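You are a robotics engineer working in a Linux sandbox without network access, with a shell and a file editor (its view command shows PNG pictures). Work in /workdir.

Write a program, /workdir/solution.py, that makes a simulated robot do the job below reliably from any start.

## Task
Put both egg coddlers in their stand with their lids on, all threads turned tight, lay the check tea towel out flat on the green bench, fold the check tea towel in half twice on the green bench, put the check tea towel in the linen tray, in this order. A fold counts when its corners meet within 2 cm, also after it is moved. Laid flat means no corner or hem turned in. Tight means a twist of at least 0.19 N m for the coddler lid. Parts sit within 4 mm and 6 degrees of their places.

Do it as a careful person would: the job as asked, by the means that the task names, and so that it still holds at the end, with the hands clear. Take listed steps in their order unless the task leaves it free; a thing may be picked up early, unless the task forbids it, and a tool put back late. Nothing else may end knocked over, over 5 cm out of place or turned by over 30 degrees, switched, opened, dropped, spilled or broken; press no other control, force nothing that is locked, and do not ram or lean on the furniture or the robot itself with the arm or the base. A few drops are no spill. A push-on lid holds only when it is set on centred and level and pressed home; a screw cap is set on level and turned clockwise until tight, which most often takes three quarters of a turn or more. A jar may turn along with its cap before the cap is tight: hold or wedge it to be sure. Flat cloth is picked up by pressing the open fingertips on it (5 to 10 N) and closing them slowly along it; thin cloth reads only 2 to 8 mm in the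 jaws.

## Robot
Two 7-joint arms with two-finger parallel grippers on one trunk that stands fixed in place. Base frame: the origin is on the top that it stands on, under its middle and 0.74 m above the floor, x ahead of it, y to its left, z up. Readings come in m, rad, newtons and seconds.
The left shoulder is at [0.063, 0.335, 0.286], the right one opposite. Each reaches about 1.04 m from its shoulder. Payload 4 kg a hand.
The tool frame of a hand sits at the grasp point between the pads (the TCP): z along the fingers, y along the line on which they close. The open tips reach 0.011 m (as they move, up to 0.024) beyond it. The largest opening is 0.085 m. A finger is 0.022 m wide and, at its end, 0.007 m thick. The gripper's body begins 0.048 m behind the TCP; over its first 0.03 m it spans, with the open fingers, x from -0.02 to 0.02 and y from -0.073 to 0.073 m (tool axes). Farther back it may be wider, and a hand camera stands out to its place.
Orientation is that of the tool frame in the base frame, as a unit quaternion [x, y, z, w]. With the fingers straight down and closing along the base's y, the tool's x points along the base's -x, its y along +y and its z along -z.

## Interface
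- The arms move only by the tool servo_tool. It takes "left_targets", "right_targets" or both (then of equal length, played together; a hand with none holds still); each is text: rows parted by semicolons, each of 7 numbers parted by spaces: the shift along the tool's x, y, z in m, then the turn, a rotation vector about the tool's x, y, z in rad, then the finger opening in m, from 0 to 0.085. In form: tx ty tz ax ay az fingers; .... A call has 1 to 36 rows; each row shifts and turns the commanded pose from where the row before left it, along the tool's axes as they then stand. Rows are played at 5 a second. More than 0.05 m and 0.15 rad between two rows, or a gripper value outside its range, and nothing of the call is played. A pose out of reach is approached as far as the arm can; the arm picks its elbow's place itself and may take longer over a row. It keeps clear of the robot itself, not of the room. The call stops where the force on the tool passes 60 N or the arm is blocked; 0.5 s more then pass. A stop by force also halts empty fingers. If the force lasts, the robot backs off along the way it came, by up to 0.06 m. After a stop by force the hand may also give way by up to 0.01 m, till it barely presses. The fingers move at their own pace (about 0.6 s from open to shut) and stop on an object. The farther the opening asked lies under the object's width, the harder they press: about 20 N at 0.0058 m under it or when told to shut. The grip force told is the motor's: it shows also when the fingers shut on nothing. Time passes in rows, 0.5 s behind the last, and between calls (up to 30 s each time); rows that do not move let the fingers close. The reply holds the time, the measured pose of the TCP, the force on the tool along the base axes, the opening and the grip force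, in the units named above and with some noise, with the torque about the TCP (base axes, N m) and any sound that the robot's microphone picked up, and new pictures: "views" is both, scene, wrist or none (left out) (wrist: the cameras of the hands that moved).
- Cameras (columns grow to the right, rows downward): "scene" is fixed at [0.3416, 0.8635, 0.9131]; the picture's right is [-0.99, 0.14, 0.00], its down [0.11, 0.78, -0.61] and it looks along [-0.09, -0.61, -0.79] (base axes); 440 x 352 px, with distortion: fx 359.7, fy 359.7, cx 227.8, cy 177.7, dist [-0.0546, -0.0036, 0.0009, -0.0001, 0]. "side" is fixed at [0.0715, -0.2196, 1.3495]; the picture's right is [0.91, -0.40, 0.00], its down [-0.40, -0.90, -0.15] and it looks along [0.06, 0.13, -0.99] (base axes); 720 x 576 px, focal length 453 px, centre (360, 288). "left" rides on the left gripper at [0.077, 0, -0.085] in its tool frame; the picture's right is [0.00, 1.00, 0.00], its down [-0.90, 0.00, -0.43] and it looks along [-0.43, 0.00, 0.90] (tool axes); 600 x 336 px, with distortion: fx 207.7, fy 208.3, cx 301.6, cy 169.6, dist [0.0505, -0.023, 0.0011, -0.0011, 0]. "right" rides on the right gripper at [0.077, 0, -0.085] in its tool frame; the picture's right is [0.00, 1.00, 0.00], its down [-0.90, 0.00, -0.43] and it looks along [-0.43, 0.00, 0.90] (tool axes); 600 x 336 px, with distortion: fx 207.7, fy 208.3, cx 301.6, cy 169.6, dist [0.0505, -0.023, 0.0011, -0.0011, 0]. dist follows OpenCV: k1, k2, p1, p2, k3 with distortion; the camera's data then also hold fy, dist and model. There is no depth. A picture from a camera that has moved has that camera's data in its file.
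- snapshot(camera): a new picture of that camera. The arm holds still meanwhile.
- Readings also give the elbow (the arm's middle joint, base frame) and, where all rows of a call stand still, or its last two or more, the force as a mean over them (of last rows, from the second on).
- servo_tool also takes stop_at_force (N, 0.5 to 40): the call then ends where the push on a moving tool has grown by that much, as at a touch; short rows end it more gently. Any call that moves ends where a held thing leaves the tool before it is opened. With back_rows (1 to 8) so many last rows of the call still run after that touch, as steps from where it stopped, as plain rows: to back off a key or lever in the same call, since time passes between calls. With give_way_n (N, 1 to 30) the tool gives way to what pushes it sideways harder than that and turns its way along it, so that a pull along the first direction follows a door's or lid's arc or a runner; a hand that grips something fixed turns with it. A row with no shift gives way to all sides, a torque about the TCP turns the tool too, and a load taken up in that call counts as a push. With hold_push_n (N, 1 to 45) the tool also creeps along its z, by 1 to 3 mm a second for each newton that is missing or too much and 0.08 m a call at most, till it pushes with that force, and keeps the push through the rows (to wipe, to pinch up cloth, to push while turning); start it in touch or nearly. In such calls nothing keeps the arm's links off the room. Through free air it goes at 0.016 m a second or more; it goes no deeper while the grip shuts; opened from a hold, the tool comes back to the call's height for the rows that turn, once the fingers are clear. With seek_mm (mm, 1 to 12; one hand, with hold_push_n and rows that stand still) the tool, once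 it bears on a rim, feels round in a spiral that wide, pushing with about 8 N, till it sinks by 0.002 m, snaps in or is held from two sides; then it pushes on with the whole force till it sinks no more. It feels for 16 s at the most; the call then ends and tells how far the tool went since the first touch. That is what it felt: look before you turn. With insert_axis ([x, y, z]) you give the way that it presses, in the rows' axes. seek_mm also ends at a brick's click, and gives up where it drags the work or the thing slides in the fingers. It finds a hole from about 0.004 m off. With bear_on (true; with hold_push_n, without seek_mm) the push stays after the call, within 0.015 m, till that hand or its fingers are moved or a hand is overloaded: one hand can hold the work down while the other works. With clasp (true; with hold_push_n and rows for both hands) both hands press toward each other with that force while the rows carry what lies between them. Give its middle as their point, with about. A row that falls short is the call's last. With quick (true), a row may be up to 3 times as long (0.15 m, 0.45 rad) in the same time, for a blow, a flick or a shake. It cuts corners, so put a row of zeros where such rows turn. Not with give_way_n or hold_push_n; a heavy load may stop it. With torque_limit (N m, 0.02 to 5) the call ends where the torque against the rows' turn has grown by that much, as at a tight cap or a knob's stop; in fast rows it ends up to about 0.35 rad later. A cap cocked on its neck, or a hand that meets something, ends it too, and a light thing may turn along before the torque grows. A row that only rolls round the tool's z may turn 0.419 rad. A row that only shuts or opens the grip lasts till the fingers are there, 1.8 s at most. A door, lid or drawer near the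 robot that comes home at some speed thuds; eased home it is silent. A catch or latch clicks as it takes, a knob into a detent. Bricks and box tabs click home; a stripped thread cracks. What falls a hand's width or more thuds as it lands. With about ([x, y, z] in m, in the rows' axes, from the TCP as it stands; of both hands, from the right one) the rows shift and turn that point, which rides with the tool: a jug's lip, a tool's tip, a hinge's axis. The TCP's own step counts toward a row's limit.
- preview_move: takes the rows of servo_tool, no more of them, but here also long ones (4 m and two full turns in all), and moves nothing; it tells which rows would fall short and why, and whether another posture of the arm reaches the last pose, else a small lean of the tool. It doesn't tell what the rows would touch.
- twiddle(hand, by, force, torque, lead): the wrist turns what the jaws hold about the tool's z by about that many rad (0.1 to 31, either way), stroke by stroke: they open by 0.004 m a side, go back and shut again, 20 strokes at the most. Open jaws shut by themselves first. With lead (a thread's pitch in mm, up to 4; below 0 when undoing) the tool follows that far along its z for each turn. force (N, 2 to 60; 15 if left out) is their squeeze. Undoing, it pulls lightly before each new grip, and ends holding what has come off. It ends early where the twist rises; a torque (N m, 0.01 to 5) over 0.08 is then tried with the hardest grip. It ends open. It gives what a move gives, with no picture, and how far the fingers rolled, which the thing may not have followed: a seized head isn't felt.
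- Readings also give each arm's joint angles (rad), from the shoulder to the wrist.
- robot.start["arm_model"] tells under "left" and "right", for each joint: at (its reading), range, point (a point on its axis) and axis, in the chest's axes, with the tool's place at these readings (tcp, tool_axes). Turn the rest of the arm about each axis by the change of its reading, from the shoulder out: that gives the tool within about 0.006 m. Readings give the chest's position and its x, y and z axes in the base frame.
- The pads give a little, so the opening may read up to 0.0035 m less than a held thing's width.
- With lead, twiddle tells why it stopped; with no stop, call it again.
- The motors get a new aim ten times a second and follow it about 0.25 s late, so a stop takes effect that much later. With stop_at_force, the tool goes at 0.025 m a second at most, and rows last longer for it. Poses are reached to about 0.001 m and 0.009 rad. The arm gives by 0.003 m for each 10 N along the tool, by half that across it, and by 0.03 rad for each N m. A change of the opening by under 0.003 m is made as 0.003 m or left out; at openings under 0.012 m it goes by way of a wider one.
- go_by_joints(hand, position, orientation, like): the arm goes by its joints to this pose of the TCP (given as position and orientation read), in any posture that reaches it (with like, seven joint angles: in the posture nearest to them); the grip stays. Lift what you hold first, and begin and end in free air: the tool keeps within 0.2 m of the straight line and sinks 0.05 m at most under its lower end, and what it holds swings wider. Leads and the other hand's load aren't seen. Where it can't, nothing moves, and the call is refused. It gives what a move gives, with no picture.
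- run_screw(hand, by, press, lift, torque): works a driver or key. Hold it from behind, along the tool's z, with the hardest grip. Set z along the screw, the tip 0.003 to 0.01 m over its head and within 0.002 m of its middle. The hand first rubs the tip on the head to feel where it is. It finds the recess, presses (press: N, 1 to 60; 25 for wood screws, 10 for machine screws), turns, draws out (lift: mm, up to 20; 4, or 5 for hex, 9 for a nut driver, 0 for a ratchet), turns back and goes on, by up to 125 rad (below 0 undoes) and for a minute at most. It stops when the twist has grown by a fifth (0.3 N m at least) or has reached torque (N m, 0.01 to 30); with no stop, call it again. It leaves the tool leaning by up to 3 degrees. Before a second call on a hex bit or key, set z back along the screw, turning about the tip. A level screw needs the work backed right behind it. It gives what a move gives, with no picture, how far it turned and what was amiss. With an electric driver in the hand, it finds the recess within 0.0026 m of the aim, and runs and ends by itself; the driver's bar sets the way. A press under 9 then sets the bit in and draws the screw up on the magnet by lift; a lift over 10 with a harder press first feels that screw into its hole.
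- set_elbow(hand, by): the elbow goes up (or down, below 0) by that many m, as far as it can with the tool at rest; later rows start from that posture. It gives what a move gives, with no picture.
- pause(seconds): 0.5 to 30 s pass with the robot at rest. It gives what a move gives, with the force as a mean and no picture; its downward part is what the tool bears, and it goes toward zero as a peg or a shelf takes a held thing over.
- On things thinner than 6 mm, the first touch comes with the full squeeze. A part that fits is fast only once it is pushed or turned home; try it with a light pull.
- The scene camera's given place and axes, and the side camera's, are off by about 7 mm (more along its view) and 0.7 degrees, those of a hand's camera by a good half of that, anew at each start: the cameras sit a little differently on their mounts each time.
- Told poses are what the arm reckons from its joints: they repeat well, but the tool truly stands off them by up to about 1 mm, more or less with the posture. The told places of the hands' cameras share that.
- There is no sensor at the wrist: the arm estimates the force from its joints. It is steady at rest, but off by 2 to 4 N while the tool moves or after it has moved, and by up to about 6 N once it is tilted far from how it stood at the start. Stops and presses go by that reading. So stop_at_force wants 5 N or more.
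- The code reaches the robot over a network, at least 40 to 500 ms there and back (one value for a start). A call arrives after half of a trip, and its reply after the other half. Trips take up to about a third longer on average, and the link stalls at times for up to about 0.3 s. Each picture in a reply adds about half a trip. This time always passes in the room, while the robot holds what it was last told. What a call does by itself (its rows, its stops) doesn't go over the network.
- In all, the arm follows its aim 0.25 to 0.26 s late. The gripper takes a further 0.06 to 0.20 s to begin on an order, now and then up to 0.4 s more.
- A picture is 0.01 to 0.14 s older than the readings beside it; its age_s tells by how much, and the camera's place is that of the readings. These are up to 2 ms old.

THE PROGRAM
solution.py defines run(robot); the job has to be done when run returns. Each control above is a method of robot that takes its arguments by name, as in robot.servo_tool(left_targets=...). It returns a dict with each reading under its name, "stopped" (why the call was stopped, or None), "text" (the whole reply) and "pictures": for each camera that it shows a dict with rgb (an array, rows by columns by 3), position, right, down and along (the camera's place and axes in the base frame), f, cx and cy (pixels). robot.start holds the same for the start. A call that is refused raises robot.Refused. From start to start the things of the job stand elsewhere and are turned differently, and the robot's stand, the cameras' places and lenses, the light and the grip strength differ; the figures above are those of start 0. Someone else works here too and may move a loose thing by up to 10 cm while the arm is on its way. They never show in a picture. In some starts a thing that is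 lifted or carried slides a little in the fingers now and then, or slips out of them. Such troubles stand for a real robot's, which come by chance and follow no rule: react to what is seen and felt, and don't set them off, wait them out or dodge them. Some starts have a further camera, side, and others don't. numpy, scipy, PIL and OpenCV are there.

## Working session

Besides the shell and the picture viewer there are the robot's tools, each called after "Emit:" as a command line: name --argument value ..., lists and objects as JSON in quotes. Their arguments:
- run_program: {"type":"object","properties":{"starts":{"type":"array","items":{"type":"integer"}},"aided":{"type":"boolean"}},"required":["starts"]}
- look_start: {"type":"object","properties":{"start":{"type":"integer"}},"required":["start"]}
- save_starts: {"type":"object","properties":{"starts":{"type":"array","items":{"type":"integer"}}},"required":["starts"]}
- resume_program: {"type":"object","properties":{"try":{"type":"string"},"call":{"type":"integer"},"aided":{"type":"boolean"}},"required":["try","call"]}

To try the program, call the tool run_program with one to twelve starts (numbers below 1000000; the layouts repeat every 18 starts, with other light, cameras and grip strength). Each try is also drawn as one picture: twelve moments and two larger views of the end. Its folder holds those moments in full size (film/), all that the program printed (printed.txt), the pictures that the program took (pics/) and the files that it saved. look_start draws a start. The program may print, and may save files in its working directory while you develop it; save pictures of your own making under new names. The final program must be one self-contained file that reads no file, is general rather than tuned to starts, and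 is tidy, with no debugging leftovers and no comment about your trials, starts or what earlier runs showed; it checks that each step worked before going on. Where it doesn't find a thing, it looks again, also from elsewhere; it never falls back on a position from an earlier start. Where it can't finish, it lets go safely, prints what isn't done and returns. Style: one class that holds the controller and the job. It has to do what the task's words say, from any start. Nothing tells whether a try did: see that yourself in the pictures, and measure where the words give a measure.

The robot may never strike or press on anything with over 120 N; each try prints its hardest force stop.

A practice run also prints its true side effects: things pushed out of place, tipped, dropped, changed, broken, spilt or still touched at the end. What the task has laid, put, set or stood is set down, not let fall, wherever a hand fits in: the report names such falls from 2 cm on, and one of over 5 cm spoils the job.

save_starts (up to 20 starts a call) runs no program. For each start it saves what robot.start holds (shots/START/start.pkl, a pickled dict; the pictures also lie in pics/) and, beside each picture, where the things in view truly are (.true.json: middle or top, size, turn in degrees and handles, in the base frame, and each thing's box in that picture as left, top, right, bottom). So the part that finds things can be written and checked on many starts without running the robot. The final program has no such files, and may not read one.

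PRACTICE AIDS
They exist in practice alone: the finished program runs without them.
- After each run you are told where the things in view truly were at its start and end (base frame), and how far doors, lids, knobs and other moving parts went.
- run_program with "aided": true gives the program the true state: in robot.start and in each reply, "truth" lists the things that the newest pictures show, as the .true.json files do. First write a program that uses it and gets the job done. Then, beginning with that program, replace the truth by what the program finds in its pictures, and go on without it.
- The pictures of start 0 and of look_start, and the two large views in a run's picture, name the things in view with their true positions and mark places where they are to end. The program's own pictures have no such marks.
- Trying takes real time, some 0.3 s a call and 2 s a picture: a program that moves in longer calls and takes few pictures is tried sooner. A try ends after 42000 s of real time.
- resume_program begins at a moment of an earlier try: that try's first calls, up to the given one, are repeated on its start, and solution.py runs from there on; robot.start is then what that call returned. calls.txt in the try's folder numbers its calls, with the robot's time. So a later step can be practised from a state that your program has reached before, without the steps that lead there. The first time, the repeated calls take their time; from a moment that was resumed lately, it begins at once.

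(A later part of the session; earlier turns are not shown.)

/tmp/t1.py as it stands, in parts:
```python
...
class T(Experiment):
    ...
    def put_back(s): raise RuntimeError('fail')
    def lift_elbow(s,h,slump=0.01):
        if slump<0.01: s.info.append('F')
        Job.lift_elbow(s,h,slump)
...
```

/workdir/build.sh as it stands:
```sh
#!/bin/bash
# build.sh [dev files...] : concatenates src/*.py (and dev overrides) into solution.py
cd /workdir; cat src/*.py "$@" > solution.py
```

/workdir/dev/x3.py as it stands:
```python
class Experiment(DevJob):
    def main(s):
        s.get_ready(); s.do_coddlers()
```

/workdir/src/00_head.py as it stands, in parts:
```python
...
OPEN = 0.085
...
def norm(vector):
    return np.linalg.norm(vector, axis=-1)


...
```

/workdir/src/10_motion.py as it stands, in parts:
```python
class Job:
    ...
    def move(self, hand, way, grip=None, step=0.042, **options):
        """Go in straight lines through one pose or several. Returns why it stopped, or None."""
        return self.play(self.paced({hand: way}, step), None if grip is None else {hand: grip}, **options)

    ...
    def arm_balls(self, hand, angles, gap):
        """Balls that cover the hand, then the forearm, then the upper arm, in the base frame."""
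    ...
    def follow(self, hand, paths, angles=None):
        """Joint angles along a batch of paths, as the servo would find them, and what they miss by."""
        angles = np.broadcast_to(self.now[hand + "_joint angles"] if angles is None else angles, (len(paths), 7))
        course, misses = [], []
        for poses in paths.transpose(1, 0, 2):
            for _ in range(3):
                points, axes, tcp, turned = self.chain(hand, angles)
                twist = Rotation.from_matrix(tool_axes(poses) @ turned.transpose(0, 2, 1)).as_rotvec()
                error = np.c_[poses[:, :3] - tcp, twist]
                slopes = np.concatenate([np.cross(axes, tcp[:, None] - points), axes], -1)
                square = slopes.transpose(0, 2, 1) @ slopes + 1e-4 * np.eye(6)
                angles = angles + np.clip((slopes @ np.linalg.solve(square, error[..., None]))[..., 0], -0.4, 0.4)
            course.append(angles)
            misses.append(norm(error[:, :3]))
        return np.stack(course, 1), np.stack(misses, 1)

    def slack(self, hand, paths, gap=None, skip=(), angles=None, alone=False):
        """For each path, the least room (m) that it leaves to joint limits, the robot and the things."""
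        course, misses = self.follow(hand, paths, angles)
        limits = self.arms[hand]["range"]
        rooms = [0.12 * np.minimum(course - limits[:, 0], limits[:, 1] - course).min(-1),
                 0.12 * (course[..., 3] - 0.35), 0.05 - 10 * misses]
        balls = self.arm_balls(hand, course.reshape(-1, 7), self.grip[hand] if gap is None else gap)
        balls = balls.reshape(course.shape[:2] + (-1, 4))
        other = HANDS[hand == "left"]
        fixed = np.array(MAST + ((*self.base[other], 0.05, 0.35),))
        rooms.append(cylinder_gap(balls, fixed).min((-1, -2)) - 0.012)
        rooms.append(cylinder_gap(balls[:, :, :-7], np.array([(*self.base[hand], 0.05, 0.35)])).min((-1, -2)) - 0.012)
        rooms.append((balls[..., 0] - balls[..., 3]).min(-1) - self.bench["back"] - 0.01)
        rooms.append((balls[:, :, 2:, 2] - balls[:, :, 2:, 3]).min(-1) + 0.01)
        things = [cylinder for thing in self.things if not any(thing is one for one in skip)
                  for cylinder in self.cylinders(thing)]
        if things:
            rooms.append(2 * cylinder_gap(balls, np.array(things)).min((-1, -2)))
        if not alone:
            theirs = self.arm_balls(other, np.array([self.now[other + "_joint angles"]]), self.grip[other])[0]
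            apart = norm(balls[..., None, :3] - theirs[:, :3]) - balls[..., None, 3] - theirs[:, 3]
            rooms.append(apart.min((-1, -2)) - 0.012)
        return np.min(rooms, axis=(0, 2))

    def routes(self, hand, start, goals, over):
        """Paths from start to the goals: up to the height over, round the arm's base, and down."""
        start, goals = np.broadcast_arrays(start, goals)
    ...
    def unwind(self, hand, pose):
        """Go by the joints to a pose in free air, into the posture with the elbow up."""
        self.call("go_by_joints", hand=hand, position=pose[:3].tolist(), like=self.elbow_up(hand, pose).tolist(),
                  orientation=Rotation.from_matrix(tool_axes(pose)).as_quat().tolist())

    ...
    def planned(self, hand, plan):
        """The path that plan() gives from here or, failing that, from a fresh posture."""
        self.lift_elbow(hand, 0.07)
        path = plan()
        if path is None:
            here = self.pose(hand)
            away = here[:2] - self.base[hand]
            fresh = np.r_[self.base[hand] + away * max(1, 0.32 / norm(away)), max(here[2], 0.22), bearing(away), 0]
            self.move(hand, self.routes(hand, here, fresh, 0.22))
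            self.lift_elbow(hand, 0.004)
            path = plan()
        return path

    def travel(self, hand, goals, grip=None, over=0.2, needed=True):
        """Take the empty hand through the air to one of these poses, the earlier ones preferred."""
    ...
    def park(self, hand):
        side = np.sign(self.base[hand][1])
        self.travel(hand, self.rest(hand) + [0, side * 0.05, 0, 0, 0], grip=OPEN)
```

```bash
cd /workdir && python3 - <<'EOF'
import re
p='src/10_motion.py'; s=open(p).read()
s=s.replace('''        course, misses = [], []
        for poses in paths.transpose(1, 0, 2):
''','''        course, misses, limits = [], [], self.arms[hand]["range"]
        for poses in paths.transpose(1, 0, 2):
''')
s=s.replace('''                square = slopes.transpose(0, 2, 1) @ slopes + 1e-4 * np.eye(6)
                angles = angles + np.clip((slopes @ np.linalg.solve(square, error[..., None]))[..., 0], -0.4, 0.4)
''','''                square = slopes.transpose(0, 2, 1) @ slopes + 1e-4 * np.eye(6)
                ease = np.clip(angles, limits[:, 0] + 0.25, limits[:, 1] - 0.25) - angles
                rest = error[..., None] - slopes.transpose(0, 2, 1) @ ease[..., None]
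                angles = angles + np.clip(ease + (slopes @ np.linalg.solve(square, rest))[..., 0], -0.4, 0.4)
''')
s=s.replace('def slack(self, hand, paths, gap=None, skip=(), angles=None, alone=False):','def slack(self, hand, paths, gap=None, skip=(), angles=None):')
s=s.replace('''        if not alone:
            theirs = self.arm_balls(other, np.array([self.now[other + "_joint angles"]]), self.grip[other])[0]
            apart = norm(balls[..., None, :3] - theirs[:, :3]) - balls[..., None, 3] - theirs[:, 3]
            rooms.append(apart.min((-1, -2)) - 0.012)
        return np.min(rooms, axis=(0, 2))
''','''        theirs = self.arm_balls(other, np.array([self.now[other + "_joint angles"]]), self.grip[other])[0]
        apart = norm(balls[..., None, :3] - theirs[:, :3]) - balls[..., None, 3] - theirs[:, 3]
        rooms = np.array(rooms + [apart.min((-1, -2)) - 0.012])
        if angles is None:      # a tight spot that the arm is in already must not keep it from leaving
            rooms -= np.minimum(rooms[..., :1] - 0.01, 0) * np.linspace(1, 0, rooms.shape[-1])
        return np.min(rooms, axis=(0, 2))
''')
s=s.replace('''            self.move(hand, self.routes(hand, here, fresh, 0.22))
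            self.lift_elbow(hand, 0.004)
''','''            self.move(hand, self.routes(hand, here, fresh, 0.22))
            self.unwind(hand, fresh)
''')
s=s.replace('''        self.travel(hand, self.rest(hand) + [0, side * 0.05, 0, 0, 0], grip=OPEN)
''','''        self.travel(hand, self.rest(hand) + [0, side * 0.05, 0, 0, 0], grip=OPEN)
        self.lift_elbow(hand)
''')
open(p,'w').write(s)
EOF
./build.sh dev/devbase.py dev/x3.py; sed -i "s/    def lift_elbow(s,h,slump=0.01):/    def unwind(s,h,p): s.info.append('U'); Job.unwind(s,h,p)\n    def lift_elbow(s,h,slump=0.01):/" /tmp/t1.py; cp /tmp/t1.py dev/t1.py; (python3 /tmp/t1.py 0 1 2 3 4 5 6 7 8 > /tmp/o1 2>&1 & python3 /tmp/t1.py 9 10 11 12 13 14 15 16 17 > /tmp/o2 2>&1; wait; cat /tmp/o1 /tmp/o2)
```

```text
0 ok sim 273 cpu 4 U U cal5 cal5 U sv5 l c c c c:-0.45 l:-0.30 c c c c:-0.30 sv5
1 ok sim 286 cpu 3 U U cal5 U cal5 sv5 l c c c c j:-0.30 l:-0.30 c c c c sv5
2 ok sim 317 cpu 3 U U cal5 U cal5 sv5 l c c c c j:-0.30 l:-0.45 U c c c c U sv5
3 ok sim 302 cpu 3 U U cal5 U cal5 sv5 l c c c c:-0.30 j l c c c c U sv5
4 ok sim 285 cpu 3 U U cal5 U cal4 sv5 l c c c c:-0.30 j:-0.45 l c c c c sv5
5 ok sim 285 cpu 3 U U cal5 U cal5 sv5 l c c c c j:-0.30 l c c c c sv5
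6 ok sim 298 cpu 3 U U cal5 cal5 U sv5 j l c c c c j:-0.30 l c c c c sv5
7 ok sim 290 cpu 3 U U cal5 cal5 U sv5 l c c c c j:-0.30 l c c c c sv5
8 ok sim 295 cpu 3 U U cal5 cal5 U sv5 l c c c c:-0.30 j:-0.45 l c c c c sv5
9 ok sim 317 cpu 3 U U cal5 U cal5 U sv5 j l c c c c j:-0.30 l:-0.30 c c c c sv5
10 ok sim 285 cpu 3 U U cal5 U cal5 sv5 l c c c c j:-0.30 l c c c c sv5
11 ok sim 348 cpu 3 U U cal5 U cal5 U sv5 j:-0.30 l c c c c j:-0.30 l c c c c U sv5
12 ok sim 273 cpu 3 U U cal5 U cal4 sv5 l c c c c:-0.30 l:-0.30 c c c c U sv5
13 ok sim 303 cpu 3 U U cal5 U cal5 sv5 j:-0.30 l c c c c j:-0.30 l:-0.30 c c c c sv5
14 ok sim 282 cpu 2 U U cal5 U cal4 sv5 l c c c c j:-0.30 l c c c c sv5
15 ok sim 331 cpu 4 U U cal5 cal5 U sv5 j l c c c c:-0.30 j:-0.30 l c c c c:-0.30 U sv5
16 ok sim 300 cpu 3 U U cal5 U cal5 sv5 l c c c c j:-0.30 l c c c c sv5
17 ok sim 279 cpu 2 U U cal5 U cal4 sv5 l c c c c j:-0.30 l c c c c sv5
```

Emit:
run_program --starts '[36,37,38,39,40,42,43,45,47,48,49,51]' --aided true

```text
start 36: the program ran to its end; ended at 474 s after 232 calls; force stops 0; side effects: none; picture: runs/010_start36/film.png
truly, at the start (base frame, m): coddler stand middle [0.172, 0.228, 0.01], turned -160.0 degrees; egg coddler middle [0.439, 0.31, 0.029], turned 176.0 degrees; egg coddler middle [0.455, 0.396, 0.029], turned 30.0 degrees; coddler lid middle [0.254, 0.41, 0.018], turned -158.0 degrees; coddler lid middle [0.309, 0.297, 0.018], turned 40.0 degrees; check tea towel middle [0.302, -0.044, 0.018], its own corners [[0.331, 0.069, 0.003], [0.247, 0.047, 0.001], [0.262, 0.001, 0.034], [0.377, -0.112, 0.001]], 24% lying open; green bench top [0.235, -0.05, 0.0], turned 90.0 degrees; dry tray top [0.339, -0.406, 0.006], turned 116.0 degrees
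truly, at the end (base frame, m): coddler stand middle [0.172, 0.228, 0.01], turned -160.0 degrees; egg coddler middle [0.439, 0.31, 0.029], turned 176.0 degrees; egg coddler middle [0.468, 0.397, 0.029], turned -44.0 degrees; coddler lid middle [0.254, 0.41, 0.018], turned -158.0 degrees; coddler lid middle [0.468, 0.397, 0.067], turned 145.0 degrees; check tea towel middle [0.302, -0.044, 0.018], its own corners [[0.331, 0.069, 0.003], [0.247, 0.047, 0.001], [0.262, 0.001, 0.034], [0.377, -0.112, 0.001]], 24% lying open; green bench top [0.235, -0.05, 0.0], turned 90.0 degrees; dry tray top [0.339, -0.406, 0.006], turned 116.0 degrees; linen tray middle [0.339, -0.406, 0.015], turned 116.0 degrees
Trying again: the left hand did not arrive: out of reach.
Trying again: some of the things cannot be found.
Trying again: some of the things cannot be found.
Trying again: some of the things cannot be found.
Trying again: some of the things cannot be found.
Trying again: some of the things cannot be found.
Trying again: some of the things cannot be found.
Trying again: some of the things cannot be found.
FAILED ; s.do_coddlers()
                   ~~~~~~~~~~~~~^^
  File "solution.py", line 878, in do_coddlers
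    raise RuntimeError("the coddlers keep going wrong")
RuntimeError: the coddlers keep going wrong

start 37: the program ran to its end; ended at 650 s after 309 calls; force stops 2, the hardest at 60 N; side effects: none; picture: runs/010_start37/film.png
truly, at the start (base frame, m): coddler stand middle [0.287, 0.205, 0.01], turned 6.0 degrees; egg coddler middle [0.385, 0.14, 0.029], turned 111.0 degrees; egg coddler middle [0.151, 0.212, 0.029], turned 119.0 degrees; coddler lid middle [0.225, 0.377, 0.018], turned -158.0 degrees; coddler lid middle [0.338, 0.357, 0.018], turned -104.0 degrees; check tea towel middle [0.319, -0.029, 0.02], its own corners [[0.38, 0.07, 0.004], [0.291, 0.074, 0.001], [0.296, 0.003, 0.059], [0.435, -0.127, 0.001]], 27% lying open; green bench top [0.185, -0.05, 0.0], turned 90.0 degrees; dry tray top [0.276, -0.392, 0.006], turned 78.0 degrees; linen tray middle [0.276, -0.392, 0.015], turned 78.0 degrees
truly, at the end (base frame, m): coddler stand middle [0.287, 0.205, 0.01], turned 6.0 degrees; egg coddler middle [0.39, 0.154, 0.029], turned -167.0 degrees; egg coddler middle [0.151, 0.212, 0.029], turned 119.0 degrees; coddler lid middle [0.225, 0.377, 0.018], turned -158.0 degrees; coddler lid middle [0.39, 0.154, 0.067], turned 159.0 degrees; check tea towel middle [0.319, -0.029, 0.02], its own corners [[0.38, 0.07, 0.004], [0.291, 0.074, 0.001], [0.296, 0.003, 0.059], [0.435, -0.127, 0.001]], 27% lying open; green bench top [0.185, -0.05, 0.0], turned 90.0 degrees; dry tray top [0.276, -0.392, 0.006], turned 78.0 degrees; linen tray middle [0.276, -0.392, 0.015], turned 78.0 degrees
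Trying again: the left hand did not arrive: out of reach.
Trying again: the left hand did not arrive: out of reach.
Trying again: the coddler is not where it was.
Trying again: the left hand did not arrive: out of reach.
Trying again: the coddler is not where it was.
Trying again: the left hand did not arrive: out of reach.
Trying again: the left hand did not arrive: out of reach.
Trying again: the left hand did not arrive: out of reach.
FAILED ; s.do_coddlers()
                   ~~~~~~~~~~~~~^^
  File "solution.py", line 878, in do_coddlers
    raise RuntimeError("the coddlers keep going wrong")
RuntimeError: the coddlers keep going wrong

start 38: the program ran to its end; ended at 641 s after 290 calls; force stops 0; side effects: none; picture: runs/010_start38/film.png
truly, at the start (base frame, m): coddler stand middle [0.307, 0.481, 0.01], turned -20.0 degrees; egg coddler middle [0.391, 0.266, 0.029], turned -140.0 degrees; egg coddler middle [0.18, 0.189, 0.029], turned 110.0 degrees; coddler lid middle [0.157, 0.433, 0.018], turned 180.0 degrees; coddler lid middle [0.469, 0.365, 0.018], turned -25.0 degrees; check tea towel middle [0.323, 0.003, 0.02], its own corners [[0.321, 0.119, 0.005], [0.256, 0.06, 0.001], [0.232, -0.005, 0.001], [0.424, -0.074, 0.001]], 23% lying open; green bench top [0.185, 0.0, 0.0], turned 90.0 degrees; dry tray top [0.289, -0.333, 0.006], turned 91.0 degrees
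truly, at the end (base frame, m): coddler stand middle [0.307, 0.481, 0.01], turned -20.0 degrees; egg coddler middle [0.398, 0.23, 0.029], turned -126.0 degrees; egg coddler middle [0.18, 0.189, 0.029], turned 110.0 degrees; coddler lid middle [0.157, 0.433, 0.018], turned 180.0 degrees; coddler lid middle [0.398, 0.23, 0.067], turned 169.0 degrees; check tea towel middle [0.323, 0.003, 0.02], its own corners [[0.321, 0.119, 0.005], [0.256, 0.06, 0.001], [0.232, -0.005, 0.001], [0.424, -0.074, 0.001]], 23% lying open; green bench top [0.185, 0.0, 0.0], turned 90.0 degrees; dry tray top [0.289, -0.333, 0.006], turned 91.0 degrees; linen tray middle [0.289, -0.333, 0.015], turned 91.0 degrees
Trying again: the left hand did not arrive: out of reach.
Trying again: the left hand did not arrive: out of reach.
Trying again: the left hand did not arrive: out of reach.
Trying again: the left hand did not arrive: out of reach.
Trying again: the left hand did not arrive: out of reach.
Trying again: the left hand did not arrive: out of reach.
Trying again: the left hand did not arrive: out of reach.
Trying again: the left hand did not arrive: out of reach.
FAILED ; s.do_coddlers()
                   ~~~~~~~~~~~~~^^
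  File "solution.py", line 878, in do_coddlers
    raise RuntimeError("the coddlers keep going wrong")
RuntimeError: the coddlers keep going wrong

start 39: the program ran to its end; ended at 613 s after 284 calls; force stops 0; side effects: none; picture: runs/010_start39/film.png
truly, at the start (base frame, m): coddler stand middle [0.233, 0.194, 0.01], turned -174.0 degrees; egg coddler middle [0.306, 0.331, 0.029], turned 108.0 degrees; egg coddler middle [0.43, 0.091, 0.029], turned -15.0 degrees; coddler lid middle [0.303, 0.452, 0.018], turned -150.0 degrees; coddler lid middle [0.397, 0.296, 0.018], turned 34.0 degrees; check tea towel middle [0.267, -0.042, 0.018], its own corners [[0.324, 0.052, 0.013], [0.251, 0.08, 0.001], [0.256, 0.006, 0.039], [0.321, -0.195, 0.001]], 26% lying open; green bench top [0.185, -0.05, 0.0], turned 90.0 degrees; dry tray top [0.335, -0.372, 0.006], turned 68.0 degrees; linen tray middle [0.335, -0.372, 0.015], turned 68.0 degrees
truly, at the end (base frame, m): coddler stand middle [0.233, 0.194, 0.01], turned -174.0 degrees; egg coddler middle [0.306, 0.331, 0.029], turned 108.0 degrees; egg coddler middle [0.473, 0.041, 0.029], turned 78.0 degrees; coddler lid middle [0.303, 0.452, 0.018], turned -150.0 degrees; coddler lid middle [0.473, 0.041, 0.067], turned -53.0 degrees; check tea towel middle [0.267, -0.042, 0.018], its own corners [[0.324, 0.052, 0.013], [0.251, 0.08, 0.001], [0.256, 0.006, 0.039], [0.321, -0.195, 0.001]], 26% lying open; green bench top [0.185, -0.05, 0.0], turned 90.0 degrees; dry tray top [0.335, -0.372, 0.006], turned 68.0 degrees; linen tray middle [0.335, -0.372, 0.015], turned 68.0 degrees
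Trying again: the left hand did not arrive: out of reach.
Trying again: the left hand did not arrive: out of reach.
Trying again: the left hand did not arrive: out of reach.
Trying again: the left hand did not arrive: out of reach.
Trying again: the left hand did not arrive: out of reach.
Trying again: the left hand did not arrive: out of reach.
Trying again: the left hand did not arrive: out of reach.
Trying again: the left hand did not arrive: out of reach.
FAILED ; s.do_coddlers()
                   ~~~~~~~~~~~~~^^
  File "solution.py", line 878, in do_coddlers
    raise RuntimeError("the coddlers keep going wrong")
RuntimeError: the coddlers keep going wrong

start 40: the program ran to its end; ended at 575 s after 273 calls; force stops 0; side effects: none; picture: runs/010_start40/film.png
truly, at the start (base frame, m): coddler stand middle [0.195, 0.207, 0.01], turned -172.0 degrees; egg coddler middle [0.18, 0.351, 0.029], turned 177.0 degrees; egg coddler middle [0.37, 0.184, 0.029], turned -168.0 degrees; coddler lid middle [0.342, 0.434, 0.018], turned -128.0 degrees; coddler lid middle [0.432, 0.357, 0.018], turned -94.0 degrees; check tea towel middle [0.278, -0.114, 0.018], its own corners [[0.336, -0.007, 0.002], [0.25, 0.0, 0.001], [0.272, -0.075, 0.041], [0.369, -0.23, 0.001]], 26% lying open; green bench top [0.185, -0.05, 0.0], turned 90.0 degrees; dry tray top [0.335, -0.413, 0.006], turned 78.0 degrees
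truly, at the end (base frame, m): coddler stand middle [0.195, 0.207, 0.01], turned -172.0 degrees; egg coddler middle [0.18, 0.351, 0.029], turned 177.0 degrees; egg coddler middle [0.448, 0.059, 0.029], turned -75.0 degrees; coddler lid middle [0.342, 0.434, 0.018], turned -128.0 degrees; coddler lid middle [0.448, 0.059, 0.067], turned 179.0 degrees; check tea towel middle [0.278, -0.114, 0.018], its own corners [[0.336, -0.007, 0.002], [0.25, 0.0, 0.001], [0.272, -0.075, 0.041], [0.369, -0.23, 0.001]], 26% lying open; green bench top [0.185, -0.05, 0.0], turned 90.0 degrees; dry tray top [0.335, -0.413, 0.006], turned 78.0 degrees; linen tray middle [0.335, -0.413, 0.015], turned 78.0 degrees
Trying again: the left hand did not arrive: out of reach.
Trying again: some of the things cannot be found.
Trying again: some of the things cannot be found.
Trying again: the coddler is not where it was.
Trying again: the coddler is not where it was.
Trying again: the coddler is not where it was.
Trying again: the coddler is not where it was.
Trying again: some of the things cannot be found.
FAILED ; s.do_coddlers()
                   ~~~~~~~~~~~~~^^
  File "solution.py", line 878, in do_coddlers
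    raise RuntimeError("the coddlers keep going wrong")
RuntimeError: the coddlers keep going wrong

start 42: the program ran to its end; ended at 755 s after 308 calls; force stops 0; side effects: none; picture: runs/010_start42/film.png
truly, at the start (base frame, m): coddler stand middle [0.388, 0.156, 0.01], turned -58.0 degrees; egg coddler middle [0.222, 0.311, 0.029], turned -88.0 degrees; egg coddler middle [0.329, 0.336, 0.029], turned 21.0 degrees; coddler lid middle [0.442, 0.28, 0.018], turned -55.0 degrees; coddler lid middle [0.448, 0.433, 0.018], turned -32.0 degrees; check tea towel middle [0.382, -0.102, 0.018], its own corners [[0.45, -0.004, 0.01], [0.367, 0.015, 0.001], [0.339, -0.024, 0.001], [0.396, -0.266, 0.001]], 27% lying open; green bench top [0.235, -0.05, 0.0], turned 90.0 degrees; dry tray top [0.391, -0.386, 0.006], turned 62.0 degrees; linen tray middle [0.391, -0.386, 0.015], turned 62.0 degrees
truly, at the end (base frame, m): coddler stand middle [0.388, 0.156, 0.01], turned -58.0 degrees; egg coddler middle [0.222, 0.311, 0.029], turned -88.0 degrees; egg coddler middle [0.392, 0.312, 0.029], turned -58.0 degrees; coddler lid middle [0.392, 0.312, 0.067], turned 45.0 degrees; coddler lid middle [0.448, 0.433, 0.018], turned -32.0 degrees; check tea towel middle [0.382, -0.102, 0.018], its own corners [[0.45, -0.004, 0.01], [0.367, 0.015, 0.001], [0.339, -0.024, 0.001], [0.396, -0.266, 0.001]], 27% lying open; green bench top [0.235, -0.05, 0.0], turned 90.0 degrees; dry tray top [0.391, -0.386, 0.006], turned 62.0 degrees; linen tray middle [0.391, -0.386, 0.015], turned 62.0 degrees
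Trying again: the left hand did not arrive: out of reach.
Trying again: the left hand did not arrive: out of reach.
Trying again: the left hand did not arrive: out of reach.
Trying again: the left hand did not arrive: out of reach.
Trying again: the left hand did not arrive: out of reach.
Trying again: the left hand did not arrive: out of reach.
Trying again: the left hand did not arrive: out of reach.
Trying again: the left hand did not arrive: out of reach.
FAILED ; s.do_coddlers()
                   ~~~~~~~~~~~~~^^
  File "solution.py", line 878, in do_coddlers
    raise RuntimeError("the coddlers keep going wrong")
RuntimeError: the coddlers keep going wrong

start 43: the program ran to its end; ended at 673 s after 309 calls; force stops 0; side effects: none; picture: runs/010_start43/film.png
truly, at the start (base frame, m): coddler stand middle [0.317, 0.423, 0.01], turned -25.0 degrees; egg coddler middle [0.093, 0.165, 0.029], turned 59.0 degrees; egg coddler middle [0.393, 0.076, 0.029], turned 106.0 degrees; coddler lid middle [0.492, 0.2, 0.018], turned -167.0 degrees; coddler lid middle [0.483, 0.333, 0.018], turned -73.0 degrees; check tea towel middle [0.368, -0.141, 0.02], its own corners [[0.368, -0.029, 0.005], [0.293, -0.061, 0.001], [0.345, -0.124, 0.061], [0.486, -0.209, 0.001]], 25% lying open; green bench top [0.235, -0.05, 0.0], turned 90.0 degrees; dry tray top [0.297, -0.435, 0.006], turned 76.0 degrees; linen tray middle [0.297, -0.435, 0.015], turned 76.0 degrees
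truly, at the end (base frame, m): coddler stand middle [0.317, 0.423, 0.01], turned -25.0 degrees; egg coddler middle [0.093, 0.165, 0.029], turned 59.0 degrees; egg coddler middle [0.373, 0.026, 0.029], turned -17.0 degrees; coddler lid middle [0.373, 0.026, 0.067], turned -110.0 degrees; coddler lid middle [0.483, 0.333, 0.018], turned -73.0 degrees; check tea towel middle [0.368, -0.141, 0.02], its own corners [[0.368, -0.029, 0.005], [0.293, -0.061, 0.001], [0.345, -0.124, 0.061], [0.486, -0.209, 0.001]], 25% lying open; green bench top [0.235, -0.05, 0.0], turned 90.0 degrees; dry tray top [0.297, -0.435, 0.006], turned 76.0 degrees; linen tray middle [0.297, -0.435, 0.015], turned 76.0 degrees
Trying again: the left hand did not arrive: out of reach.
Trying again: the left hand did not arrive: out of reach.
Trying again: the left hand did not arrive: out of reach.
Trying again: the left hand did not arrive: out of reach.
Trying again: the left hand did not arrive: out of reach.
Trying again: the left hand did not arrive: out of reach.
Trying again: the left hand did not arrive: out of reach.
Trying again: the left hand did not arrive: out of reach.
FAILED ; s.do_coddlers()
                   ~~~~~~~~~~~~~^^
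  File "solution.py", line 878, in do_coddlers
    raise RuntimeError("the coddlers keep going wrong")
RuntimeError: the coddlers keep going wrong

start 45: the program ran to its end; ended at 565 s after 283 calls; force stops 0; side effects: none; picture: runs/010_start45/film.png
truly, at the start (base frame, m): coddler stand middle [0.445, 0.294, 0.01], turned -162.0 degrees; egg coddler middle [0.21, 0.293, 0.029], turned 111.0 degrees; egg coddler middle [0.315, 0.312, 0.029], turned -66.0 degrees; coddler lid middle [0.388, 0.481, 0.018], turned -75.0 degrees; coddler lid middle [0.205, 0.513, 0.018], turned -36.0 degrees; check tea towel middle [0.325, 0.011, 0.02], its own corners [[0.392, 0.099, 0.005], [0.311, 0.126, 0.001], [0.293, 0.044, 0.052], [0.392, -0.085, 0.001]], 25% lying open; green bench top [0.235, 0.0, 0.0], turned 90.0 degrees; dry tray top [0.378, -0.295, 0.006], turned 89.0 degrees; linen tray middle [0.378, -0.295, 0.015], turned 89.0 degrees
truly, at the end (base frame, m): coddler stand middle [0.445, 0.294, 0.01], turned -162.0 degrees; egg coddler middle [0.21, 0.293, 0.029], turned 111.0 degrees; egg coddler middle [0.352, 0.208, 0.029], turned 105.0 degrees; coddler lid middle [0.352, 0.208, 0.067], turned -85.0 degrees; coddler lid middle [0.205, 0.513, 0.018], turned -36.0 degrees; check tea towel middle [0.325, 0.011, 0.02], its own corners [[0.392, 0.099, 0.005], [0.311, 0.126, 0.001], [0.293, 0.044, 0.052], [0.392, -0.085, 0.001]], 25% lying open; green bench top [0.235, 0.0, 0.0], turned 90.0 degrees; dry tray top [0.378, -0.295, 0.006], turned 89.0 degrees; linen tray middle [0.378, -0.295, 0.015], turned 89.0 degrees
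Trying again: the left hand did not arrive: out of reach.
Trying again: some of the things cannot be found.
Trying again: some of the things cannot be found.
Trying again: the left hand did not arrive: out of reach.
Trying again: some of the things cannot be found.
Trying again: some of the things cannot be found.
Trying again: the left hand did not arrive: out of reach.
Trying again: some of the things cannot be found.
FAILED ; s.do_coddlers()
                   ~~~~~~~~~~~~~^^
  File "solution.py", line 878, in do_coddlers
    raise RuntimeError("the coddlers keep going wrong")
RuntimeError: the coddlers keep going wrong

start 47: the program ran to its end; ended at 510 s after 241 calls; force stops 0; side effects: none; picture: runs/010_start47/film.png
truly, at the start (base frame, m): coddler stand middle [0.315, 0.295, 0.01], turned 90.0 degrees; egg coddler middle [0.209, 0.144, 0.029], turned -68.0 degrees; egg coddler middle [0.208, 0.404, 0.029], turned -143.0 degrees; coddler lid middle [0.522, 0.264, 0.018], turned 27.0 degrees; coddler lid middle [0.357, 0.493, 0.018], turned 81.0 degrees; check tea towel middle [0.308, 0.002, 0.018], its own corners [[0.331, 0.125, 0.002], [0.242, 0.114, 0.001], [0.239, 0.024, 0.001], [0.403, -0.125, 0.001]], 28% lying open; green bench top [0.235, 0.0, 0.0], turned 90.0 degrees; dry tray top [0.367, -0.272, 0.006], turned 86.0 degrees; linen tray middle [0.367, -0.272, 0.015], turned 86.0 degrees
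truly, at the end (base frame, m): coddler stand middle [0.315, 0.295, 0.01], turned 90.0 degrees; egg coddler middle [0.406, 0.176, 0.029], turned -133.0 degrees; egg coddler middle [0.208, 0.404, 0.029], turned -143.0 degrees; coddler lid middle [0.406, 0.176, 0.067], turned 141.0 degrees; coddler lid middle [0.357, 0.493, 0.018], turned 81.0 degrees; check tea towel middle [0.308, 0.002, 0.018], its own corners [[0.331, 0.125, 0.002], [0.242, 0.114, 0.001], [0.239, 0.024, 0.001], [0.403, -0.125, 0.001]], 28% lying open; green bench top [0.235, 0.0, 0.0], turned 90.0 degrees; dry tray top [0.367, -0.272, 0.006], turned 86.0 degrees; linen tray middle [0.367, -0.272, 0.015], turned 86.0 degrees
Trying again: the left hand did not arrive: out of reach.
Trying again: some of the things cannot be found.
Trying again: some of the things cannot be found.
solution.py:499: RuntimeWarning: invalid value encountered in divide
  sides = np.float32(rim + np.array([-offset, offset])[:, None, None] * out / norm(out)[:, None])
Trying again: some of the things cannot be found.
Trying again: some of the things cannot be found.
Trying again: some of the things cannot be found.
Trying again: some of the things cannot be found.
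Trying again: some of the things cannot be found.
FAILED ; s.do_coddlers()
                   ~~~~~~~~~~~~~^^
  File "solution.py", line 878, in do_coddlers
    raise RuntimeError("the coddlers keep going wrong")
RuntimeError: the coddlers keep going wrong

start 48: the program ran to its end; ended at 392 s after 214 calls; force stops 0; side effects: none; picture: runs/010_start48/film.png
truly, at the start (base frame, m): coddler stand middle [0.24, 0.231, 0.01], turned -18.0 degrees; egg coddler middle [0.433, 0.48, 0.029], turned -126.0 degrees; egg coddler middle [0.379, 0.114, 0.029], turned 21.0 degrees; coddler lid middle [0.26, 0.405, 0.018], turned 23.0 degrees; coddler lid middle [0.424, 0.349, 0.018], turned -114.0 degrees; check tea towel middle [0.25, -0.127, 0.02], its own corners [[0.326, -0.031, 0.006], [0.238, -0.015, 0.001], [0.239, -0.071, 0.037], [0.311, -0.23, 0.002]], 23% lying open; green bench top [0.185, -0.05, 0.0], turned 90.0 degrees; dry tray top [0.341, -0.342, 0.006], turned 93.0 degrees; linen tray middle [0.341, -0.342, 0.015], turned 93.0 degrees
truly, at the end (base frame, m): coddler stand middle [0.24, 0.231, 0.01], turned -18.0 degrees; egg coddler middle [0.433, 0.48, 0.029], turned -126.0 degrees; egg coddler middle [0.379, 0.114, 0.029], turned 21.0 degrees; coddler lid middle [0.26, 0.405, 0.018], turned 23.0 degrees; coddler lid middle [0.424, 0.349, 0.018], turned -114.0 degrees; check tea towel middle [0.25, -0.127, 0.02], its own corners [[0.326, -0.031, 0.006], [0.238, -0.015, 0.001], [0.239, -0.071, 0.037], [0.311, -0.23, 0.002]], 23% lying open; green bench top [0.185, -0.05, 0.0], turned 90.0 degrees; dry tray top [0.341, -0.342, 0.006], turned 93.0 degrees; linen tray middle [0.341, -0.342, 0.015], turned 93.0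 degrees
Trying again: some of the things cannot be found.
Trying again: some of the things cannot be found.
Trying again: some of the things cannot be found.
Trying again: some of the things cannot be found.
Trying again: some of the things cannot be found.
Trying again: some of the things cannot be found.
Trying again: some of the things cannot be found.
Trying again: some of the things cannot be found.
FAILED ; s.do_coddlers()
                   ~~~~~~~~~~~~~^^
  File "solution.py", line 878, in do_coddlers
    raise RuntimeError("the coddlers keep going wrong")
RuntimeError: the coddlers keep going wrong

start 49: the program ran to its end; ended at 723 s after 295 calls; force stops 0; side effects: none; picture: runs/010_start49/film.png
truly, at the start (base frame, m): coddler stand middle [0.338, 0.19, 0.01], turned 159.0 degrees; egg coddler middle [0.204, 0.492, 0.029], turned 26.0 degrees; egg coddler middle [0.203, 0.406, 0.029], turned 88.0 degrees; coddler lid middle [0.386, 0.402, 0.018], turned -138.0 degrees; coddler lid middle [0.176, 0.218, 0.018], turned -93.0 degrees; check tea towel middle [0.339, -0.028, 0.019], its own corners [[0.393, 0.067, 0.006], [0.308, 0.068, 0.001], [0.338, -0.05, 0.066], [0.446, -0.109, 0.004]], 25% lying open; green bench top [0.235, 0.0, 0.0], turned 90.0 degrees; dry tray top [0.347, -0.326, 0.006], turned 75.0 degrees
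truly, at the end (base frame, m): coddler stand middle [0.338, 0.19, 0.01], turned 159.0 degrees; egg coddler middle [0.33, 0.411, 0.029], turned 118.0 degrees; egg coddler middle [0.203, 0.406, 0.029], turned 88.0 degrees; coddler lid middle [0.33, 0.411, 0.067], turned 134.0 degrees; coddler lid middle [0.176, 0.218, 0.018], turned -93.0 degrees; check tea towel middle [0.339, -0.028, 0.019], its own corners [[0.393, 0.067, 0.006], [0.308, 0.068, 0.001], [0.338, -0.05, 0.066], [0.446, -0.109, 0.004]], 25% lying open; green bench top [0.235, 0.0, 0.0], turned 90.0 degrees; dry tray top [0.347, -0.326, 0.006], turned 75.0 degrees; linen tray middle [0.347, -0.326, 0.015], turned 75.0 degrees
Trying again: the coddler is not where it was.
Trying again: the left hand did not arrive: out of reach.
Trying again: the left hand did not arrive: out of reach.
Trying again: the left hand did not arrive: out of reach.
Trying again: the left hand did not arrive: out of reach.
Trying again: the left hand did not arrive: out of reach.
Trying again: the left hand did not arrive: out of reach.
Trying again: the left hand did not arrive: out of reach.
FAILED ; s.do_coddlers()
                   ~~~~~~~~~~~~~^^
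  File "solution.py", line 878, in do_coddlers
    raise RuntimeError("the coddlers keep going wrong")
RuntimeError: the coddlers keep going wrong

start 51: the program ran to its end; ended at 445 s after 241 calls; force stops 0; side effects: none; picture: runs/010_start51/film.png
truly, at the start (base frame, m): coddler stand middle [0.201, 0.205, 0.01], turned -16.0 degrees; egg coddler middle [0.208, 0.376, 0.029], turned -99.0 degrees; egg coddler middle [0.284, 0.479, 0.029], turned -91.0 degrees; coddler lid middle [0.332, 0.342, 0.018], turned -147.0 degrees; coddler lid middle [0.381, 0.459, 0.018], turned 8.0 degrees; check tea towel middle [0.324, -0.034, 0.02], its own corners [[0.315, 0.077, 0.012], [0.246, 0.032, 0.001], [0.254, -0.006, 0.001], [0.437, -0.108, 0.001]], 23% lying open; green bench top [0.235, 0.0, 0.0], turned 90.0 degrees; dry tray top [0.287, -0.413, 0.006], turned 97.0 degrees
truly, at the end (base frame, m): coddler stand middle [0.201, 0.205, 0.01], turned -16.0 degrees; egg coddler middle [0.208, 0.376, 0.029], turned -99.0 degrees; egg coddler middle [0.447, 0.38, 0.029], turned -169.0 degrees; coddler lid middle [0.332, 0.342, 0.018], turned -147.0 degrees; coddler lid middle [0.447, 0.38, 0.067], turned 111.0 degrees; check tea towel middle [0.324, -0.034, 0.02], its own corners [[0.315, 0.077, 0.012], [0.246, 0.032, 0.001], [0.254, -0.006, 0.001], [0.437, -0.108, 0.001]], 23% lying open; green bench top [0.235, 0.0, 0.0], turned 90.0 degrees; dry tray top [0.287, -0.413, 0.006], turned 97.0 degrees; linen tray middle [0.287, -0.413, 0.015], turned 97.0 degrees
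Trying again: the left hand did not arrive: out of reach.
Trying again: some of the things cannot be found.
Trying again: some of the things cannot be found.
Trying again: some of the things cannot be found.
Trying again: some of the things cannot be found.
Trying again: some of the things cannot be found.
Trying again: some of the things cannot be found.
Trying again: some of the things cannot be found.
FAILED ; s.do_coddlers()
                   ~~~~~~~~~~~~~^^
  File "solution.py", line 878, in do_coddlers
    raise RuntimeError("the coddlers keep going wrong")
RuntimeError: the coddlers keep going wrong
```

```bash
cd /workdir && head -40 runs/010_start36/log.txt | cut -c1-250; echo; head -8 runs/010_start48/log.txt | cut -c1-250; sed -n 60,75p runs/010_start36/calls.txt | cut -c1-200
```

```text
calibrated 5 [-4.5472 -1.0221 -2.5492 -3.5323 -1.2739 -6.799 ]
calibrated 5 [-0.3774  0.1357  0.0615 -2.4768  3.4363  1.203 ]
[33] survey {'back': np.float64(-0.10299999999999976), 'front': np.float64(0.5770000000000003), 'right': np.float64(-0.6399999999999999), 'left': np.float64(0.5360000000000011)} stand [0.5 0.7] (0.77) tray [-3.3  0.1] (0.59) jar [ 3.4 -0.6] (0.43) ja
  [35] locate pic 16 lid [ 1.2 -0.4] (0.59)
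[40] 84s held off [-0.0005  0.0003] [ 0.486   0.3492  0.1194  2.0971 -0.001 ] gap 0.0236 42.9 F [-1.2, -0.2, -1.1] Mz 0.16 jar [0.455, 0.396, 0.029] 0 lid [0.485, 0.35, 0.096] tilt 0 rel 350
  [40] locate pic 17 jar [0.6 0.4] (0.31)
  [43] stopped: stopped in row 5 (left hand): the force on the tool changed by as much as was asked; the commanded pose now li
[43] 88s lid set 0.0042 [0.4566 0.3958 0.0982 2.0971 0.    ] gap 0.0236 43.0 F [-0.4, -0.4, -1.0] Mz 0.21 jar [0.455, 0.396, 0.029] 0 lid [0.456, 0.396, 0.075] tilt 0 rel 350
  [47] locate pic 18 coddler [2.  0.2] (0.34)
[51] 100s pressed [0.4574 0.3958 0.0935 2.8688 0.0028] gap 0.024 42.7 F [-6.2, -0.8, 19.3] Mz 0.13 jar [0.455, 0.396, 0.029] 0 lid [0.455, 0.396, 0.07] tilt 0 rel 350
[52] 108s turned [ 0.4607  0.3981  0.0915 -2.5279 -0.0133] gap 0.0236 43.0 F [3.0, 4.7, 18.7] Mz -0.05 jar [0.46, 0.398, 0.029] 1 lid [0.459, 0.398, 0.068] tilt 1 rel 282
  [58] locate pic 19 coddler [ 1.6 -0.3] (0.36)
[62] 131s pressed [ 0.4625  0.398   0.0896  2.8586 -0.0059] gap 0.0236 43.1 F [-9.5, -3.5, 44.0] Mz 0.09 jar [0.46, 0.398, 0.029] 0 lid [0.46, 0.398, 0.068] tilt 0 rel 282
[63] 140s turned [ 0.4691  0.3975  0.0882 -2.526  -0.0197] gap 0.0236 42.9 F [-1.2, -0.1, 46.7] Mz 0.52 jar [0.468, 0.397, 0.029] 0 lid [0.468, 0.397, 0.067] tilt 0 rel 171
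PRINT Trying again: the left hand did not arrive: out of reach.
[76] survey {'back': np.float64(-0.10299999999999976), 'front': np.float64(0.5770000000000003), 'right': np.float64(-0.6399999999999999), 'left': np.float64(0.5400000000000011)} stand [0.9 0.2] (0.78) tray [-2.8 -0.9] (0.60) coddler [1.6 0.1] (0.45) 
[82] survey {'back': np.float64(-0.10299999999999976), 'front': np.float64(0.5770000000000003), 'right': np.float64(-0.6399999999999999), 'left': np.float64(0.5400000000000011)} stand [ 1.2 -0.3] (0.77) tray [-2.7 -1.1] (0.60) coddler [ 1.3 -0.2] (0.
[88] survey {'back': np.float64(-0.10299999999999976), 'front': np.float64(0.5770000000000003), 'right': np.float64(-0.6399999999999999), 'left': np.float64(0.5400000000000011)} stand [ 1.2 -0.8] (0.77) tray [-4.9 -2. ] (0.61) coddler [ 1.3 -0.3] (0.
PRINT Trying again: some of the things cannot be found.
[101] survey {'back': np.float64(-0.10299999999999976), 'front': np.float64(0.5770000000000003), 'right': np.float64(-0.6399999999999999), 'left': np.float64(0.5360000000000011)} stand [1.1 0.3] (0.77) tray [-3.  -0.8] (0.60) coddler [ 1.3 -0.2] (0.4
[107] survey {'back': np.float64(-0.10299999999999976), 'front': np.float64(0.5770000000000003), 'right': np.float64(-0.6399999999999999), 'left': np.float64(0.5400000000000011)} stand [1.1 0.1] (0.76) tray [-3.1 -0.8] (0.60) coddler [ 1.2 -0.4] (0.4
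[113] survey {'back': np.float64(-0.10299999999999976), 'front': np.float64(0.5770000000000003), 'right': np.float64(-0.6399999999999999), 'left': np.float64(0.5400000000000011)} stand [ 1.4 -0.2] (0.77) tray [-4.2 -2.2] (0.62) coddler [ 1.  -0.4] (0
PRINT Trying again: some of the things cannot be found.
[124] survey {'back': np.float64(-0.10299999999999976), 'front': np.float64(0.5770000000000003), 'right': np.float64(-0.6399999999999999), 'left': np.float64(0.5400000000000011)} stand [0.9 0. ] (0.78) tray [-2.9 -1. ] (0.60) coddler [1.2 0.1] (0.45)
[130] survey {'back': np.float64(-0.10299999999999976), 'front': np.float64(0.5770000000000003), 'right': np.float64(-0.6399999999999999), 'left': np.float64(0.5400000000000011)} stand [ 1.8 -0.7] (0.76) tray [-3.1 -0.7] (0.60) coddler [ 1.2 -0.2] (0
[136] survey {'back': np.float64(-0.10299999999999976), 'front': np.float64(0.5770000000000003), 'right': np.float64(-0.6399999999999999), 'left': np.float64(0.5400000000000011)} stand [1.4 0.2] (0.77) tray [-2.9 -2.2] (0.65) coddler [ 1.2 -0.3] (0.4
PRINT Trying again: some of the things cannot be found.
[147] survey {'back': np.float64(-0.10299999999999976), 'front': np.float64(0.5770000000000003), 'right': np.float64(-0.6399999999999999), 'left': np.float64(0.5360000000000011)} stand [0.9 0.2] (0.79) tray [-3.3  0.2] (0.59) coddler [1.3 0.2] (0.47)
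[153] survey {'back': np.float64(-0.10299999999999976), 'front': np.float64(0.5770000000000003), 'right': np.float64(-0.6399999999999999), 'left': np.float64(0.5400000000000011)} stand [1.3 0.1] (0.77) tray [-3.2 -0.4] (0.60) coddler [1.3 0. ] (0.47)
[159] survey {'back': np.float64(-0.10299999999999976), 'front': np.float64(0.5770000000000003), 'right': np.float64(-0.6399999999999999), 'left': np.float64(0.5400000000000011)} stand [ 1.7 -0.3] (0.77) tray [-1.9 -2.2] (0.65) coddler [ 1.3 -0.4] (0
PRINT Trying again: some of the things cannot be found.
[170] survey {'back': np.float64(-0.10299999999999976), 'front': np.float64(0.5770000000000003), 'right': np.float64(-0.6399999999999999), 'left': np.float64(0.5400000000000011)} stand [0.7 0.8] (0.78) tray [-2.9 -0.8] (0.60) coddler [1.6 0.1] (0.46)
[176] survey {'back': np.float64(-0.10299999999999976), 'front': np.float64(0.5770000000000003), 'right': np.float64(-0.6399999999999999), 'left': np.float64(0.5400000000000011)} stand [1.3 0.1] (0.76) tray [-2.9 -1.1] (0.60) coddler [ 1.3 -0.2] (0.4
[182] survey {'back': np.float64(-0.10299999999999976), 'front': np.float64(0.5770000000000003), 'right': np.float64(-0.6399999999999999), 'left': np.float64(0.5400000000000011)} stand [1.1 0. ] (0.77) tray [-1.4 -1.4] (0.65) coddler [ 1.1 -0.3] (0.4
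PRINT Trying again: some of the things cannot be found.
[195] survey {'back': np.float64(-0.10299999999999976), 'front': np.float64(0.5770000000000003), 'right': np.float64(-0.6399999999999999), 'left': np.float64(0.5360000000000011)} stand [0.8 0.2] (0.77) tray [-3.  -0.5] (0.60) coddler [1.5 0. ] (0.46)
[201] survey {'back': np.float64(-0.10299999999999976), 'front': np.float64(0.5770000000000003), 'right': np.float64(-0.6399999999999999), 'left': np.float64(0.5400000000000011)} stand [ 1.2 -0.4] (0.76) tray [-2.8 -1.1] (0.61) coddler [ 1.3 -0.2] (0
[207] survey {'back': np.float64(-0.10299999999999976), 'front': np.float64(0.5770000000000003), 'right': np.float64(-0.6399999999999999), 'left': np.float64(0.5400000000000011)} stand [ 1.3 -0.3] (0.77) tray [-5.1 -1.4] (0.60) coddler [ 1.1 -0.3] (0
PRINT Trying again: some of the things cannot be found.
[218] survey {'back': np.float64(-0.10299999999999976), 'front': np.float64(0.5770000000000003), 'right': np.float64(-0.6399999999999999), 'left': np.float64(0.5360000000000011)} stand [1.  0.3] (0.78) tray [-3.3 -0.4] (0.60) coddler [ 1.6 -0.1] (0.4

calibrated 4 [-1.2046  0.1252  2.6223 -0.2965 -6.2515  1.1096]
calibrated 4 [ -0.7587  -1.0732 -27.3984 -12.7307  -0.2802 -13.5483]
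[31] survey {'back': np.float64(-0.1429999999999998), 'front': np.float64(0.5370000000000003), 'right': np.float64(-0.6359999999999999), 'left': np.float64(0.5560000000000012)} stand [-5.6 -0.6] (0.47) tray [-5.8  0.3] (0.57) jar [-176.  -72.] (0.38)
[37] survey {'back': np.float64(-0.1429999999999998), 'front': np.float64(0.5370000000000003), 'right': np.float64(-0.6359999999999999), 'left': np.float64(0.5560000000000012)} stand [-4.4 -0.1] (0.40) tray [-5.8  0.5] (0.57) jar [-175.2  -71.9] (0.3
[43] survey {'back': np.float64(-0.1389999999999998), 'front': np.float64(0.5410000000000003), 'right': np.float64(-0.6359999999999999), 'left': np.float64(0.5560000000000012)} stand [-4.1  1.4] (0.40) tray [11.4 -5.1] (0.24) jar [-174.8  -71.1] (0.2
PRINT Trying again: some of the things cannot be found.
[54] survey {'back': np.float64(-0.1429999999999998), 'front': np.float64(0.5370000000000003), 'right': np.float64(-0.6359999999999999), 'left': np.float64(0.5560000000000012)} stand [-5.4  0. ] (0.46) tray [-5.9  0.7] (0.57) jar [-175.8  -71.9] (0.3
[62] survey {'back': np.float64(-0.1389999999999998), 'front': np.float64(0.5410000000000003), 'right': np.float64(-0.6359999999999999), 'left': np.float64(0.5560000000000012)} stand [-4.2 -0.3] (0.40) tray [-5.8  0.7] (0.57) jar [-175.6  -73. ] (0.3
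60 128.0 s servo_tool
61 129.4 s servo_tool
62 131.1 s servo_tool
63 139.9 s servo_tool
64 142.1 s servo_tool
65 143.4 s servo_tool
66 144.6 s servo_tool
67 145.8 s servo_tool
68 146.0 s snapshot
69 149.4 s servo_tool
70 149.6 s snapshot
71 153.6 s servo_tool
72 153.9 s snapshot
73 157.9 s servo_tool
74 158.2 s snapshot
75 160.6 s servo_tool
```

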